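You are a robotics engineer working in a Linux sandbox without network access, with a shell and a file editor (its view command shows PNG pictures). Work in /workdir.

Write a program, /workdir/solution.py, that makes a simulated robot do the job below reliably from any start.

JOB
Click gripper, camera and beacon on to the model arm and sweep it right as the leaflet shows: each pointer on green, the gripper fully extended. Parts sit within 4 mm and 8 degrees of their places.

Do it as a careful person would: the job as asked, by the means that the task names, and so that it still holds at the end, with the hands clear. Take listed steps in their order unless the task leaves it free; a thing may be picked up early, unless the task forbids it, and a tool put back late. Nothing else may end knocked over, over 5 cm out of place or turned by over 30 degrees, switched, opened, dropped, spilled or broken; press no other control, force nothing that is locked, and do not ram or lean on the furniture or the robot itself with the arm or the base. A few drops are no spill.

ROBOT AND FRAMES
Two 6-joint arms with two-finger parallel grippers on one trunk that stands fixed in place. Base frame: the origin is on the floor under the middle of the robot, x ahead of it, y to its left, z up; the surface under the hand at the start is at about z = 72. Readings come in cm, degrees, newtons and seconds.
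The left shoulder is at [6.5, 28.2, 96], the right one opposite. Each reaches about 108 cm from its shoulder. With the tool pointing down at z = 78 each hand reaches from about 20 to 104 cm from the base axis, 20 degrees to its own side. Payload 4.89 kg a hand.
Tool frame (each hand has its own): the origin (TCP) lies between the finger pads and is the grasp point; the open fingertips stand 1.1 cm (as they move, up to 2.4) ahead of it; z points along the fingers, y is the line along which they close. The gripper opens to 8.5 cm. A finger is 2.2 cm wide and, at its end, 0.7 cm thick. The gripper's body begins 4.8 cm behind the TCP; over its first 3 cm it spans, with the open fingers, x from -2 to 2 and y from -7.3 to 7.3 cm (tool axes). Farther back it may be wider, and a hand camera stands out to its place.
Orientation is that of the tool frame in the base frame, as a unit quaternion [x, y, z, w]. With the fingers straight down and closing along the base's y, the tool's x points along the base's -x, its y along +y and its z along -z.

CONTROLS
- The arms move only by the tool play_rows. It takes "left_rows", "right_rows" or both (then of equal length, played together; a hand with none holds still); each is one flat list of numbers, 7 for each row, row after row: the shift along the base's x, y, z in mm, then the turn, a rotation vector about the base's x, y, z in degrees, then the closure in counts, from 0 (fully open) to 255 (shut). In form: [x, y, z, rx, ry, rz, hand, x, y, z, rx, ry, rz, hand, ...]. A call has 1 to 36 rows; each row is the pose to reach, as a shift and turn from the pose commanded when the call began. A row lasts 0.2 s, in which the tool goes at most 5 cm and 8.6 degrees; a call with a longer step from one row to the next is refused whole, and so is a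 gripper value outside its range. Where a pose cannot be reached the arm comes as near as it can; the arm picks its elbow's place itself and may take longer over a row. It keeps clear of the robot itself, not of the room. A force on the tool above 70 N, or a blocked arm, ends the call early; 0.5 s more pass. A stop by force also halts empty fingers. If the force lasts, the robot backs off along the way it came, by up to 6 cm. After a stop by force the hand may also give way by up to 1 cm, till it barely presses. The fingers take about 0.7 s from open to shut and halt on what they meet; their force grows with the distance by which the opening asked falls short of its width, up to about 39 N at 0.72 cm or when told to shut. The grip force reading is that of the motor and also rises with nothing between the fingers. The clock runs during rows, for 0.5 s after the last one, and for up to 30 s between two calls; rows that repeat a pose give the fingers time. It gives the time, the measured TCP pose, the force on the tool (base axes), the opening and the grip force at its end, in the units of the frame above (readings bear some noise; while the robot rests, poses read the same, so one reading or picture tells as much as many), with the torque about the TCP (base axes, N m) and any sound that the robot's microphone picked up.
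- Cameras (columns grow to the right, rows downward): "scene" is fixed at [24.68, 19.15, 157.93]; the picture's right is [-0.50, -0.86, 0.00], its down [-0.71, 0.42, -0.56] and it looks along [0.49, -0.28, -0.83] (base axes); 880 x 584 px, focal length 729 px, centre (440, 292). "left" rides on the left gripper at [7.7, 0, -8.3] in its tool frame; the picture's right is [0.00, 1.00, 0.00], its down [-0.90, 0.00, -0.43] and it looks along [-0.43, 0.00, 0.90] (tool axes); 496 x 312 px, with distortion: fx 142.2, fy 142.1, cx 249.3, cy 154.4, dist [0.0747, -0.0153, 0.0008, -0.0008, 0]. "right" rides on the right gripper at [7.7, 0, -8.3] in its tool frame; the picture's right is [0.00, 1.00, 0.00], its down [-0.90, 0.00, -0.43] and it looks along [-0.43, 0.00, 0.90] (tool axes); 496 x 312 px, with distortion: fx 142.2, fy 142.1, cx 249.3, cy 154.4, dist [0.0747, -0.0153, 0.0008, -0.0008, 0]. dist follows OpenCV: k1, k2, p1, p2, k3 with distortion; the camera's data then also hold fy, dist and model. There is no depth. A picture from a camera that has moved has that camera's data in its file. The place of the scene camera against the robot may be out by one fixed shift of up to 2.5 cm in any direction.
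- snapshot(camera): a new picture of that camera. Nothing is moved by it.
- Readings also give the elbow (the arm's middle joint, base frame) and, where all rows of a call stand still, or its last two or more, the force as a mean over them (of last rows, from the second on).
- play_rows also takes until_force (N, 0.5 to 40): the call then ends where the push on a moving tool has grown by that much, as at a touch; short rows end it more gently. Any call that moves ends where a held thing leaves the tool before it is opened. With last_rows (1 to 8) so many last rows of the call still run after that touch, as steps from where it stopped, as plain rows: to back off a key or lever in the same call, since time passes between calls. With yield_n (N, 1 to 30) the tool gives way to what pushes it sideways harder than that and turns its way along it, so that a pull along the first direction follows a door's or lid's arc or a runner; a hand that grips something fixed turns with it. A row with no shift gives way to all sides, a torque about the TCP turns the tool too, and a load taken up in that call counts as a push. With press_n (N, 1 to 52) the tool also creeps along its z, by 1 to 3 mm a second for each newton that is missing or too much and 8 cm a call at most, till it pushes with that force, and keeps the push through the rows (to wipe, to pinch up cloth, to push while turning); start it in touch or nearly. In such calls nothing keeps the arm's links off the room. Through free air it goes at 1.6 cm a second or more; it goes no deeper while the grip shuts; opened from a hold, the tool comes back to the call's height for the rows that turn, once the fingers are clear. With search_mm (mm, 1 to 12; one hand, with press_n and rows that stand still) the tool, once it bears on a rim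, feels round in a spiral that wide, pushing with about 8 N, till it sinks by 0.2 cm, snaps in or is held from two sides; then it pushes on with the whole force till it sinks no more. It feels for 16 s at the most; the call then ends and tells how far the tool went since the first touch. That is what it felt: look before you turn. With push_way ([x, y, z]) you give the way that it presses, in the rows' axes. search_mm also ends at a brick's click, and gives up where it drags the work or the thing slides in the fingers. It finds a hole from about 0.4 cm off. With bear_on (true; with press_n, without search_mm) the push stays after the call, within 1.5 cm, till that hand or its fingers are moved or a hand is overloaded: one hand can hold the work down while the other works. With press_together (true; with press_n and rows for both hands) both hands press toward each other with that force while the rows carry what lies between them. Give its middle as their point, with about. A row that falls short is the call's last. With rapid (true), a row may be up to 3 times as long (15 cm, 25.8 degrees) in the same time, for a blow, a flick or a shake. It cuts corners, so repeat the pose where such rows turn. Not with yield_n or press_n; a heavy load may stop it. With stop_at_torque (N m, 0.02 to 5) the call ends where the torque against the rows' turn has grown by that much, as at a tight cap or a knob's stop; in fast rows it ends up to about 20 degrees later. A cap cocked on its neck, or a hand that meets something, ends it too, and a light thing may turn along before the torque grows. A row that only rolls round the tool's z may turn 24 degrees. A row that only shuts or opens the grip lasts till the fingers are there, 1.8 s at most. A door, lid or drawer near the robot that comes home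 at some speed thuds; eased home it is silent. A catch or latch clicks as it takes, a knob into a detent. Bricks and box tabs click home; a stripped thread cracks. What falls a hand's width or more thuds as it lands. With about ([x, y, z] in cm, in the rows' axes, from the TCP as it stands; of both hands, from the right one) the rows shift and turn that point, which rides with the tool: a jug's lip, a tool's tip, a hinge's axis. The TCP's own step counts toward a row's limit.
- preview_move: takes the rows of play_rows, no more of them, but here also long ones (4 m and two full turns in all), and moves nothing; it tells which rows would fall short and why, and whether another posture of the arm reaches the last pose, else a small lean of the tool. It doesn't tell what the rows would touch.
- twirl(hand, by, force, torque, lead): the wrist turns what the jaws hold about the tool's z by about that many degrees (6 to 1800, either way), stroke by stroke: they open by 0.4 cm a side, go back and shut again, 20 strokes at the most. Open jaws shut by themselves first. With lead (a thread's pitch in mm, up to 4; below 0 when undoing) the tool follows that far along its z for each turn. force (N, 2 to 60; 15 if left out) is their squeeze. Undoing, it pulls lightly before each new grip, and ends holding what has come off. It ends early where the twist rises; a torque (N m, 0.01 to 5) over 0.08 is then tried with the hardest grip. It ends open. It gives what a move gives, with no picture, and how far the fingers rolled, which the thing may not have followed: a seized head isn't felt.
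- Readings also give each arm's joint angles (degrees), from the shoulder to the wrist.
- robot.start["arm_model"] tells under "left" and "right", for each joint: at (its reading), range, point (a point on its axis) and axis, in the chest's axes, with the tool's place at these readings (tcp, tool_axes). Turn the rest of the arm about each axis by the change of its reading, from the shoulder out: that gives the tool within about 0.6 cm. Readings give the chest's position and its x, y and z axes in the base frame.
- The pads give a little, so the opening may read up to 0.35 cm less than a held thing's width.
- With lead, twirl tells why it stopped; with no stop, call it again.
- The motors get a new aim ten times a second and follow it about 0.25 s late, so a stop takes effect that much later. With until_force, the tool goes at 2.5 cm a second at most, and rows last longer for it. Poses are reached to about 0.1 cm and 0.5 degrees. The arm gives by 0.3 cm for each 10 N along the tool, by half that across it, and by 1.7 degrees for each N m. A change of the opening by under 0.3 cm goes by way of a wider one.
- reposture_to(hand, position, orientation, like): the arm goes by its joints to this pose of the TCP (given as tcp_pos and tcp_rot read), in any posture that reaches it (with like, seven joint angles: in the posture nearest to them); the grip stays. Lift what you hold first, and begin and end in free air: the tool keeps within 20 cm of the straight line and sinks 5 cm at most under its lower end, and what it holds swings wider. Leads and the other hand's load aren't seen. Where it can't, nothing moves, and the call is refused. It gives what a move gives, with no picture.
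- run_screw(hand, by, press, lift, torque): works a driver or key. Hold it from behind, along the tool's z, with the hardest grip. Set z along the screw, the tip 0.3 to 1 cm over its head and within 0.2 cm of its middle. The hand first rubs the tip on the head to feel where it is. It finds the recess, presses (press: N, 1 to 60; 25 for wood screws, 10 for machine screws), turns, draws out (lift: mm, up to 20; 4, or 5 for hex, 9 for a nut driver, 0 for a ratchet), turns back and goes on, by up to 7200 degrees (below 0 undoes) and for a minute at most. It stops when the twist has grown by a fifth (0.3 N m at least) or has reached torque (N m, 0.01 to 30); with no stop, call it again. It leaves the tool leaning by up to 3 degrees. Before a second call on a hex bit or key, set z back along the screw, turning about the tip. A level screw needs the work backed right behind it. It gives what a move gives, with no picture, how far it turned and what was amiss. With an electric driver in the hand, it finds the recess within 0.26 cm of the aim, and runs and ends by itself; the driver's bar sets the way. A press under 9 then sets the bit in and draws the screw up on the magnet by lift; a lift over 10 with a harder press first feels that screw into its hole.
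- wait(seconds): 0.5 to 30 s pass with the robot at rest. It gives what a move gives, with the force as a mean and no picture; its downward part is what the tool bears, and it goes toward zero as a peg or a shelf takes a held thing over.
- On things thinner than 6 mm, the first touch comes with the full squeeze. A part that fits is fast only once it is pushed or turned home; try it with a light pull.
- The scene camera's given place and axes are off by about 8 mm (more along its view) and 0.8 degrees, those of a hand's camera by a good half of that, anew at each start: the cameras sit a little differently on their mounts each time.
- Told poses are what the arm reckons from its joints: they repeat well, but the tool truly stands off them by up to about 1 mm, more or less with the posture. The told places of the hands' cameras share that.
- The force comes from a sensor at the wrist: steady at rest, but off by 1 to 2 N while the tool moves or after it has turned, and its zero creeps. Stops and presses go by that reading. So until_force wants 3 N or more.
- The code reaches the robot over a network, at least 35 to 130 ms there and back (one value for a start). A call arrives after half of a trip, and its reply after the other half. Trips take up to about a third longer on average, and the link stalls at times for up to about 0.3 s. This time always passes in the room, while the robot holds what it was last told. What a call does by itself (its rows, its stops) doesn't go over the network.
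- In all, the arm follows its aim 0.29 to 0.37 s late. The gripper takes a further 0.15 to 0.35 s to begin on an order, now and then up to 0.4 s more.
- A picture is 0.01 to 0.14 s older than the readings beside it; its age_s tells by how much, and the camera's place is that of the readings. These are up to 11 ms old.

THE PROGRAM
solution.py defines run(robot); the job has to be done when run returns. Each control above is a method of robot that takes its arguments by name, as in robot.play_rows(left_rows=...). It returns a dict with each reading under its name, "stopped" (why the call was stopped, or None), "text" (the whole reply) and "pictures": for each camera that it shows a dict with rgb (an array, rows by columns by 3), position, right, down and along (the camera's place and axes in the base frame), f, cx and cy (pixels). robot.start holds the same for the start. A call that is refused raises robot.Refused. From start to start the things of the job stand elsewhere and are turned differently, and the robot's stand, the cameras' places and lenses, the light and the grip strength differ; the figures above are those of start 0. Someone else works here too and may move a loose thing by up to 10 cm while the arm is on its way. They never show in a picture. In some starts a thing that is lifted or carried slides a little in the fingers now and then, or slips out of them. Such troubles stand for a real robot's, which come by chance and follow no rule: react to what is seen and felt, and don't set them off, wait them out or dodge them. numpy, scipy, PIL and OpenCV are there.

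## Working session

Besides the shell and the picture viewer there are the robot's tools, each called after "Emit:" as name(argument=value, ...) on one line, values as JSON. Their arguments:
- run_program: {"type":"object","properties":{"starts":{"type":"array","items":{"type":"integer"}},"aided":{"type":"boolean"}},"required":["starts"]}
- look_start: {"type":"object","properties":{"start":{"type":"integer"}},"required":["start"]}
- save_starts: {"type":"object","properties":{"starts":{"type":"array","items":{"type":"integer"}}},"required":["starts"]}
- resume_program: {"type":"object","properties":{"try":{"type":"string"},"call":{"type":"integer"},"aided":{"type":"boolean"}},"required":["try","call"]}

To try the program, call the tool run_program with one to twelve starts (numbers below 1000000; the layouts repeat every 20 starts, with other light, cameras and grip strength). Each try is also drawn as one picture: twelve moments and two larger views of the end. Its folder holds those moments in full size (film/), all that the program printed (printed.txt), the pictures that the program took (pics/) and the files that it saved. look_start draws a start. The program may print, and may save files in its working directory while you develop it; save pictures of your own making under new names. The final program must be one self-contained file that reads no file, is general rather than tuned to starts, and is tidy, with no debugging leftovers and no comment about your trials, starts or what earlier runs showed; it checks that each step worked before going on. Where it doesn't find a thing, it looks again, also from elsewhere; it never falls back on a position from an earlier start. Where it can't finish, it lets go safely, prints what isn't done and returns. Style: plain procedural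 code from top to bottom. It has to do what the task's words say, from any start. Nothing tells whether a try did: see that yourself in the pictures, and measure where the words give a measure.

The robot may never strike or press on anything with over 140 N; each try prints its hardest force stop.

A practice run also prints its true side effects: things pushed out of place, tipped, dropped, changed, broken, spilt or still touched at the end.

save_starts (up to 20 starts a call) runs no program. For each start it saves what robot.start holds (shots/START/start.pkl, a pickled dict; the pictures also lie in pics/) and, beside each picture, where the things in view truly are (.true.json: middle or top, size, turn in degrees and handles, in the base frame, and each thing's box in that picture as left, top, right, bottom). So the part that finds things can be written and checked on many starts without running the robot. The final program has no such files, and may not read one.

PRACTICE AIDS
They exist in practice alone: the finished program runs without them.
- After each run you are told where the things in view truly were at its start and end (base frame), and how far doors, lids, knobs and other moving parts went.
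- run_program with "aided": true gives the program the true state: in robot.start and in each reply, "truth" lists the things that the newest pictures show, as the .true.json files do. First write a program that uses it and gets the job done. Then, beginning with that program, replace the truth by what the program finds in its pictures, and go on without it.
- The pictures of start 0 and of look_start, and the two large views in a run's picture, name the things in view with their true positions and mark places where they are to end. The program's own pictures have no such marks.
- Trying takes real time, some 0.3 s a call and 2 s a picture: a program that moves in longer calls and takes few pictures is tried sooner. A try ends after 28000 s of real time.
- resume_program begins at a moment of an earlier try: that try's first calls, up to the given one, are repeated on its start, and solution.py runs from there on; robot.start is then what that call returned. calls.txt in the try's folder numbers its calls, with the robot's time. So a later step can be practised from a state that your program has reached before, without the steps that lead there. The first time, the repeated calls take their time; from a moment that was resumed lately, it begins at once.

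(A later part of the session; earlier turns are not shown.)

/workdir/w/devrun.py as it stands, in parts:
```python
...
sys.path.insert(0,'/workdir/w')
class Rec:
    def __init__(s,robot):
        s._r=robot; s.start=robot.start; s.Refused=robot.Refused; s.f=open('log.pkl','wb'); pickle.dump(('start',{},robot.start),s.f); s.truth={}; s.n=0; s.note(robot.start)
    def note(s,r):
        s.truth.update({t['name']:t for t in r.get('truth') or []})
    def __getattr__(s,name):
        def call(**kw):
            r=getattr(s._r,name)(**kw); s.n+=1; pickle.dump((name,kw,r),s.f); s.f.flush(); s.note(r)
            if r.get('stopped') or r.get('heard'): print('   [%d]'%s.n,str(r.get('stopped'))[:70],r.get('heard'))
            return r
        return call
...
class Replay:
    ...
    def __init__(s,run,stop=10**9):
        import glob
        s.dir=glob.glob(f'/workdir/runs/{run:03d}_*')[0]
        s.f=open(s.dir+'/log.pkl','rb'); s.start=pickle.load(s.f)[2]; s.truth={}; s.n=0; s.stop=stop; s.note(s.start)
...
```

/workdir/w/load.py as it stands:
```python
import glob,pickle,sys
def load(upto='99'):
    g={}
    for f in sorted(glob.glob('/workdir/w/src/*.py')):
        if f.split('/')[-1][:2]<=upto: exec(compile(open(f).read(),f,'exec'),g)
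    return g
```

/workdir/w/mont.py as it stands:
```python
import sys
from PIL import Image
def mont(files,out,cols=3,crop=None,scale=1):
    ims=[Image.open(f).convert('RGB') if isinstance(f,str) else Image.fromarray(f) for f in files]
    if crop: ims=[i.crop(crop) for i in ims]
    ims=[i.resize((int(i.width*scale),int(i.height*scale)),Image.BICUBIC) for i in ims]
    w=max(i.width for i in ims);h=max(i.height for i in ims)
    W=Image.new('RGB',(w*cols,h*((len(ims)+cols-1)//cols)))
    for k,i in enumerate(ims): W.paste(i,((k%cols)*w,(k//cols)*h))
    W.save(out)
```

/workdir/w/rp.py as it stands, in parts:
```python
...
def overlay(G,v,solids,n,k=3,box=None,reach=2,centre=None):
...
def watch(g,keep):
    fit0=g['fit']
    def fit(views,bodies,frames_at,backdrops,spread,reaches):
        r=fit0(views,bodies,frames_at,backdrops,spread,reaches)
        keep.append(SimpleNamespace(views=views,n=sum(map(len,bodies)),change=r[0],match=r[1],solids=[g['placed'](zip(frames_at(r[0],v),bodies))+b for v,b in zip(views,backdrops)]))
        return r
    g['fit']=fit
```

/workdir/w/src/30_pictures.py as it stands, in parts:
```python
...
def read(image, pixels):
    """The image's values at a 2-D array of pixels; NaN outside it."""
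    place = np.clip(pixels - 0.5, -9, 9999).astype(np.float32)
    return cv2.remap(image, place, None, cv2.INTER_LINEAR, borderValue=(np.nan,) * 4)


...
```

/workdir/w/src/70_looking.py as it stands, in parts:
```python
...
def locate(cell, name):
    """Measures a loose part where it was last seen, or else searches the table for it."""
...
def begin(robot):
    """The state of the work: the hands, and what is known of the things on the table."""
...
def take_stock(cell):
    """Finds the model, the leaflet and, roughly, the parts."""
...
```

Emit:
run_program(starts=[17,19,4,6], aided=true)

```text
start 17: the program ran to its end; ended at 138 s after 60 calls; force stops 0; side effects: none; picture: runs/012_start17/film.png
truly, at the start (base frame, cm): beacon middle [70.7, 15.9, 73.1], turned -42.0 degrees; model gripper middle [73.4, -1.2, 74.2], turned -118.0 degrees; model camera middle [74.6, 3.7, 73.9], turned 99.0 degrees; turret middle [72.5, -13.7, 81.0], turned to -45.0 degrees (shut -45.0, open 0.0); upper arm middle [77.8, -8.4, 82.5], turned to -90.0 degrees (shut -90.0, open 45.0); parts block middle [64.2, 8.1, 72.6], turned -91.0 degrees; slide middle [85.2, -1.0, 86.9], slid to -0.0 (shut 0.0, open 3.0); forearm middle [84.0, -2.2, 82.5], turned to -0.0 degrees (shut 0.0, open 110.0); wrist middle [85.8, -0.4, 84.7], turned to 90.0 degrees (shut -30.0, open 90.0)
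truly, at the end (base frame, cm): beacon middle [70.7, 15.9, 73.1], turned -42.0 degrees; model gripper middle [73.4, -1.2, 74.2], turned -118.0 degrees; model camera middle [74.6, 3.7, 73.9], turned 99.0 degrees; parts block middle [64.2, 8.1, 72.6], turned -91.0 degrees; forearm middle [84.0, -2.2, 82.5], turned to -0.0 degrees (shut 0.0, open 110.0); wrist middle [85.8, -0.4, 84.7], turned to 90.0 degrees (shut -30.0, open 90.0); slide middle [85.2, -1.0, 86.9], slid to -0.0 (shut 0.0, open 3.0); upper arm middle [77.8, -8.4, 82.5], turned to -90.0 degrees (shut -90.0, open 45.0); arm leaflet middle [96.9, 17.1, 85.3], turned -75.0 degrees; turret middle [72.5, -13.7, 81.0], turned to -45.0 degrees (shut -45.0, open 0.0)
truly, parts that move: turret turns from -45 (shut) to 0 (open) degrees: -45 at the start, -45 to -45 on the way, -45 at the end; upper arm turns from -90 (shut) to 45 (open) degrees: -90 at the start, -90 to -90 on the way, -90 at the end; slide slides from 0 (shut) to 30 (open) mm: -0 at the start, -0 to -0 on the way, -0 at the end; forearm turns from 0 (shut) to 110 (open) degrees: -0 at the start, -0 to -0 on the way, -0 at the end; wrist turns from -30 (shut) to 90 (open) degrees: 90 at the start, 90 to 90 on the way, 90 at the end
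  fit [ 0.18 -0.32 -0.34 -0.42  0.21  0.06  0.29 -0.09  0.08] 0.75
  fit [ 0.29  0.15  0.35  0.7  -0.47 -0.21 -0.1   0.11 -0.01  0.22  0.45  0.14  0.3  -0.08 -0.32] 0.75
[-0.03 -0.07  0.  ] [-0.26 -0.15  0.18  0.02  0.08] 5 27
  fit [-0.05 -0.16  0.11 -0.08  0.2  -0.28  0.11 -0.33 -0.02] 0.84
gripper [-0.02 -0.1   0.02] 0.4 [0. 0. 1.] 8 46 [0.2, 0.79, 0.79, 0.79, 0.16, 0.22, 0.79, 0.79, 0.79]
camera [-0.05 -0.09 -0.  ] 1.2 [0. 0. 1.] 10 53 [0.2, 0.17, 0.07, 0.22, 0.13, 0.15, 0.22, 0.21, 0.22]
beacon [-1.69 -1.03  1.19] -18.3 [ 0.87  0.5  -0.01] 10 60 [0.26, 0.18, 0.1, 0.23, 0.24, 0.25, 0.72, 0.72, 0.72]

start 19: the program ran to its end; ended at 112 s after 48 calls; force stops 0; side effects: none; picture: runs/012_start19/film.png
truly, at the start (base frame, cm): beacon middle [80.9, 14.3, 73.9], turned 143.0 degrees; model gripper middle [59.3, -16.8, 74.2], turned 69.0 degrees; model camera middle [77.8, -4.8, 73.9], turned 165.0 degrees; turret middle [77.5, -23.7, 81.0], turned to -45.0 degrees (shut -45.0, open 0.0); parts block middle [73.5, 2.3, 72.6], turned -90.0 degrees; upper arm middle [82.8, -18.4, 82.5], turned to -90.0 degrees (shut -90.0, open 45.0)
truly, at the end (base frame, cm): beacon middle [80.9, 14.3, 73.9], turned 143.0 degrees; model gripper middle [59.3, -16.8, 74.2], turned 69.0 degrees; parts block middle [73.5, 2.3, 72.6], turned -90.0 degrees; wrist middle [90.8, -10.4, 84.7], turned to 90.0 degrees (shut -30.0, open 90.0); arm leaflet middle [102.2, -0.8, 85.3], turned -102.0 degrees; forearm middle [89.0, -12.2, 82.5], turned to -0.0 degrees (shut 0.0, open 110.0); slide middle [90.2, -11.0, 86.9], slid to -0.0 (shut 0.0, open 3.0); upper arm middle [82.8, -18.4, 82.5], turned to -90.0 degrees (shut -90.0, open 45.0); turret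 middle [77.5, -23.7, 81.0], turned to -45.0 degrees (shut -45.0, open 0.0)
truly, parts that move: turret turns from -45 (shut) to 0 (open) degrees: -45 at the start, -45 to -45 on the way, -45 at the end; upper arm turns from -90 (shut) to 45 (open) degrees: -90 at the start, -90 to -90 on the way, -90 at the end; slide slides from 0 (shut) to 30 (open) mm: -0 at the start, -0 to -0 on the way, -0 at the end; wrist turns from -30 (shut) to 90 (open) degrees: 90 at the start, 90 to 90 on the way, 90 at the end; forearm turns from 0 (shut) to 110 (open) degrees: -0 at the start, -0 to -0 on the way, -0 at the end
  fit [-0.55  0.07  0.26  0.31 -0.1   0.31  0.03 -0.78  0.05] 0.67
  fit [ 0.09 -0.18 -0.32  0.45 -0.34 -0.49  0.12  0.88  0.04 -0.19 -0.13  0.52  0.37  0.08 -0.2 ] 0.79
[ 0.03 -0.01 -0.06] [-0.44 -0.19  0.15  0.1   0.08] 5 29
gripper [-0.   -0.   -0.06] 0.7 [0.01 0.01 1.  ] 6 36 [0.26, 0.19, 0.74, 0.74, 0.21, 0.25, 0.75, 0.75, 0.25]
camera [-0.09  0.08 -0.04] -86.7 [ 0.   -0.01  1.  ] 7 42 [0.26, 0.23, 0.18, 0.16, 0.09, 0.17, 0.25, 0.25, 0.25]
beacon [-0.06  0.1   0.08] 32.8 [-0.    0.01  1.  ] 8 48 [0.17, 0.11, 0.11, 0.17, 0.16, 0.17, 0.17, 0.17, 0.17]

start 4: the program ran to its end; ended at 131 s after 59 calls; force stops 0; side effects: none; picture: runs/012_start4/film.png
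truly, at the start (base frame, cm): beacon middle [70.3, 19.6, 74.1], turned -115.0 degrees; model gripper middle [68.7, -0.7, 74.2], turned 49.0 degrees; model camera middle [75.0, 7.4, 73.9], turned -88.0 degrees; turret middle [72.5, -13.7, 81.0], turned to -45.0 degrees (shut -45.0, open 0.0); parts block middle [69.0, 16.9, 72.6], turned -115.0 degrees; upper arm middle [77.8, -8.4, 82.5], turned to -90.0 degrees (shut -90.0, open 45.0); slide middle [85.2, -1.0, 86.9], slid to -0.0 (shut 0.0, open 3.0); wrist middle [85.8, -0.4, 84.7], turned to 90.0 degrees (shut -30.0, open 90.0); forearm middle [84.0, -2.2, 82.5], turned to -0.0 degrees (shut 0.0, open 110.0)
truly, at the end (base frame, cm): beacon middle [70.3, 19.6, 74.1], turned -115.0 degrees; model gripper middle [68.7, -0.7, 74.2], turned 49.0 degrees; model camera middle [75.0, 7.4, 73.9], turned -88.0 degrees; parts block middle [69.0, 16.9, 72.6], turned -115.0 degrees; wrist middle [85.8, -0.4, 84.7], turned to 90.0 degrees (shut -30.0, open 90.0); forearm middle [84.0, -2.2, 82.5], turned to -0.0 degrees (shut 0.0, open 110.0); slide middle [85.2, -1.0, 86.9], slid to -0.0 (shut 0.0, open 3.0); arm leaflet middle [98.9, 11.0, 85.3], turned -73.0 degrees; upper arm middle [77.8, -8.4, 82.5], turned to -90.0 degrees (shut -90.0, open 45.0); turret middle [72.5, -13.7, 81.0], turned to -45.0 degrees (shut -45.0, open 0.0)
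truly, parts that move: turret turns from -45 (shut) to 0 (open) degrees: -45 at the start, -45 to -45 on the way, -45 at the end; upper arm turns from -90 (shut) to 45 (open) degrees: -90 at the start, -90 to -90 on the way, -90 at the end; slide slides from 0 (shut) to 30 (open) mm: -0 at the start, -0 to -0 on the way, -0 at the end; wrist turns from -30 (shut) to 90 (open) degrees: 90 at the start, 90 to 90 on the way, 90 at the end; forearm turns from 0 (shut) to 110 (open) degrees: -0 at the start, -0 to -0 on the way, -0 at the end
  fit [ 0.34  0.08  0.02 -0.05 -0.57 -0.69  0.1  -0.22  0.09] 0.68
  fit [ 0.52  0.21 -0.1  -0.12  0.61  0.57  0.12  0.07 -0.02  0.01 -0.03  0.12 -0.54  0.42  0.07] 0.78
[-0.03 -0.01 -0.08] [ 0.05 -0.12  0.22 -0.15  0.08] 4 27
  fit [-0.   -0.1   0.05 -0.14 -0.1  -0.08 -0.03  0.12  0.01] 0.85
gripper [-0.04 -0.01 -0.04] 0.3 [-0. -0.  1.] 8 46 [0.14, 0.76, 0.76, 0.76, 0.22, 0.22, 0.75, 0.75, 0.75]
camera [-0.01 -0.03 -0.05] 0.7 [-0. -0.  1.] 10 53 [0.18, 0.14, 0.25, 0.26, 0.11, 0.13, 0.26, 0.26, 0.22]
beacon [-0.04 -0.02  0.25] -68.9 [-0. -0.  1.] 11 59 [0.16, 0.17, 0.14, 0.16, 0.18, 0.15, 0.22, 0.22, 0.19]

start 6: the program ran to its end; ended at 107 s after 46 calls; force stops 0; side effects: none; picture: runs/012_start6/film.png
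truly, at the start (base frame, cm): beacon middle [91.8, 21.6, 73.9], turned 26.0 degrees; model gripper middle [65.5, 7.8, 74.2], turned -165.0 degrees; model camera middle [72.5, 26.4, 73.9], turned 145.0 degrees; parts block middle [68.5, 26.8, 72.6], turned -103.0 degrees; turret middle [77.5, -3.7, 81.0], turned to -45.0 degrees (shut -45.0, open 0.0); upper arm middle [82.8, 1.6, 82.5], turned to -90.0 degrees (shut -90.0, open 45.0)
truly, at the end (base frame, cm): beacon middle [91.8, 21.6, 73.9], turned 26.0 degrees; model gripper middle [65.5, 7.8, 74.2], turned -165.0 degrees; model camera middle [72.5, 26.4, 73.9], turned 145.0 degrees; wrist middle [90.8, 9.6, 84.7], turned to 90.0 degrees (shut -30.0, open 90.0); forearm middle [89.0, 7.8, 82.5], turned to -0.0 degrees (shut 0.0, open 110.0); slide middle [90.2, 9.0, 86.9], slid to -0.0 (shut 0.0, open 3.0); arm leaflet middle [111.1, 28.0, 85.3], turned -90.0 degrees; upper arm middle [82.8, 1.6, 82.5], turned to -90.0 degrees (shut -90.0, open 45.0); parts block middle [68.5, 26.8, 72.6], turned -103.0 degrees; turret middle [77.5, -3.7, 81.0], turned to -45.0 degrees (shut -45.0, open 0.0)
truly, parts that move: turret turns from -45 (shut) to 0 (open) degrees: -45 at the start, -45 to -45 on the way, -45 at the end; upper arm turns from -90 (shut) to 45 (open) degrees: -90 at the start, -90 to -90 on the way, -90 at the end; slide slides from 0 (shut) to 30 (open) mm: -0 at the start, -0 to -0 on the way, -0 at the end; wrist turns from -30 (shut) to 90 (open) degrees: 90 at the start, 90 to 90 on the way, 90 at the end; forearm turns from 0 (shut) to 110 (open) degrees: -0 at the start, -0 to -0 on the way, -0 at the end
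  fit [ 0.29  0.14 -0.07 -0.6  -0.01  0.12  0.17 -0.39  0.19] 0.54
  fit [ 0.41 -0.3   0.01  0.45  0.19 -0.24  0.    0.67 -0.11 -0.11 -0.2   0.36 -0.34 -0.14 -0.78] 0.78
[-0.01 -0.06 -0.06] [ 0.17 -0.12  0.17  0.28  0.08] 4 27
gripper [ 0.04 -0.09 -0.  ] -0.4 [0. 0. 1.] 5 33 [0.75, 0.74, 0.29, 0.19, 0.14, 0.15, 0.75, 0.75, 0.75]
camera [-0.07  0.01 -0.01] 1.6 [ 0.02 -0.01  1.  ] 6 39 [0.22, 0.25, 0.26, 0.13, 0.24, 0.23, 0.25, 0.25, 0.25]
beacon [ 0.01 -0.05  0.04] -25.3 [-0.01  0.    1.  ] 7 46 [0.72, 0.72]
```

```bash
cd /workdir/w; python - <<'E'
s=open('devrun.py').read()
s=s.replace("glob.glob(f'/workdir/runs/{run:03d}_*')[0]","rundir(run)")
s=s.replace("class Rec:","def rundir(run):\n    import glob\n    return glob.glob('/workdir/runs/%03d_start%s'%(run if isinstance(run,tuple) else (run,'*')))[0]\nclass Rec:")
open('devrun.py','w').write(s)
E
cat > t.py <<'E'
from rp import *
import pickle
ims=[]; DATA=[]
for st in (19,17,4,6):
    g=load('70'); keep=[]; watch(g,keep)
    fs=g['find_spots']
    def find_spots(cell,n,v):
        r=fs(cell,n,v); print('  spots',n,[x[:2] for x in r]); return r
    g['find_spots']=find_spots
    fr=g['fit_resting']
    def fit_resting(cell,name,spot,views):
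        keep.clear(); r=fr(cell,name,spot,views); print('   ',name,[round(float(k.match),2) for k in keep[:9]])
        if name=='camera':
            f=max(keep,key=lambda k:k.match); ims.extend(overlay(G,v,s,f.n,k=8,box=50) for v,s in zip(f.views,f.solids))
        return r
    g['fit_resting']=fit_resting
    G=SimpleNamespace(**g)
    rec=Replay((12,st)); cell=G.begin(rec); G.take_stock(cell)
    for n in G.PARTS: G.locate(cell,n)
mont(ims,'a.png',cols=3)
E
python t.py
```

```text
  spots beacon [array([80.8, 14.8]), array([ 53.2, -35.2]), array([59.6, 34.4])]
  spots camera [array([77.2, -4.4])]
  spots gripper [array([ 59.6, -16.4]), array([78. , 33.2])]
  spots gripper [array([ 58.8, -16. ]), array([ 51.2, -60. ])]
    gripper [0.26, 0.19, 0.74, 0.74, 0.21, 0.25, 0.75, 0.75, 0.25]
  spots camera [array([77.6, -4.4])]
    camera [0.61, 0.42, 0.61, 0.61, 0.45, 0.6, 0.6, 0.6, 0.6]
  spots beacon [array([80.8, 14.4]), array([72.8, 31.6])]
    beacon [0.66, 0.66, 0.13, 0.15, 0.14, 0.09, 0.18, 0.17, 0.17]
  spots beacon [array([70.8, 16. ]), array([70.8, 41.6]), array([71.2, 52. ])]
  spots camera [array([74. ,  3.6])]
  spots gripper [array([104.4, -62. ]), array([73.6, -1.6]), array([80.4, 42. ])]
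  spots gripper [array([104.8, -62. ]), array([73.6, -1.2]), array([ 73.2, -29.6])]
  spots gripper [array([73.2, -0.8]), array([101.6,  -5.6]), array([ 74. , -29.6])]
    gripper [0.2, 0.79, 0.79, 0.79, 0.16, 0.22, 0.79, 0.79, 0.79]
  spots camera [array([74.4,  4. ])]
    camera [0.62, 0.61, 0.61, 0.62, 0.62, 0.61, 0.61, 0.62, 0.62]
  spots beacon [array([71.2, 16.4])]
    beacon [0.14, 0.14, 0.15, 0.22, 0.23, 0.72, 0.72, 0.72, 0.26]
  spots beacon [array([70. , 19.2]), array([70.8, 41.2]), array([50.8, 42. ])]
  spots camera [array([74. ,  7.2])]
  spots gripper [array([103.6, -62. ]), array([68.8, -1.2]), array([ 73.2, -29.6])]
  spots gripper [array([104.8, -62. ]), array([68.8, -0.8]), array([ 74.8, -29.2])]
  spots gripper [array([68.4, -0.4]), array([67.6, 14. ])]
    gripper [0.14, 0.76, 0.76, 0.76, 0.22, 0.22, 0.75, 0.75, 0.75]
  spots camera [array([75.2,  7.6])]
    camera [0.63, 0.62, 0.66, 0.66, 0.65, 0.62, 0.66, 0.66, 0.66]
  spots beacon [array([70.4, 19.6]), array([51.6, 10. ])]
    beacon [0.69, 0.69, 0.21, 0.22, 0.17, 0.15, 0.15, 0.1, 0.16]
  spots beacon [array([91.6, 21.6]), array([72.4, 52.8]), array([ 52.8, -27.6])]
  spots camera [array([72. , 26.8])]
  spots gripper [array([65.2,  8.4]), array([109.2, -51.6]), array([78.8, 52.4])]
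  spots gripper [array([65.6,  8.4]), array([67.6, 23.6]), array([ 54.4, -26.8])]
    gripper [0.75, 0.74, 0.29, 0.19, 0.14, 0.15, 0.75, 0.75, 0.75]
  spots camera [array([72.4, 26.4])]
    camera [0.68, 0.58, 0.61, 0.62, 0.68, 0.68, 0.68, 0.68, 0.68]
  spots beacon [array([92. , 21.6])]
    beacon [0.72, 0.72]
```

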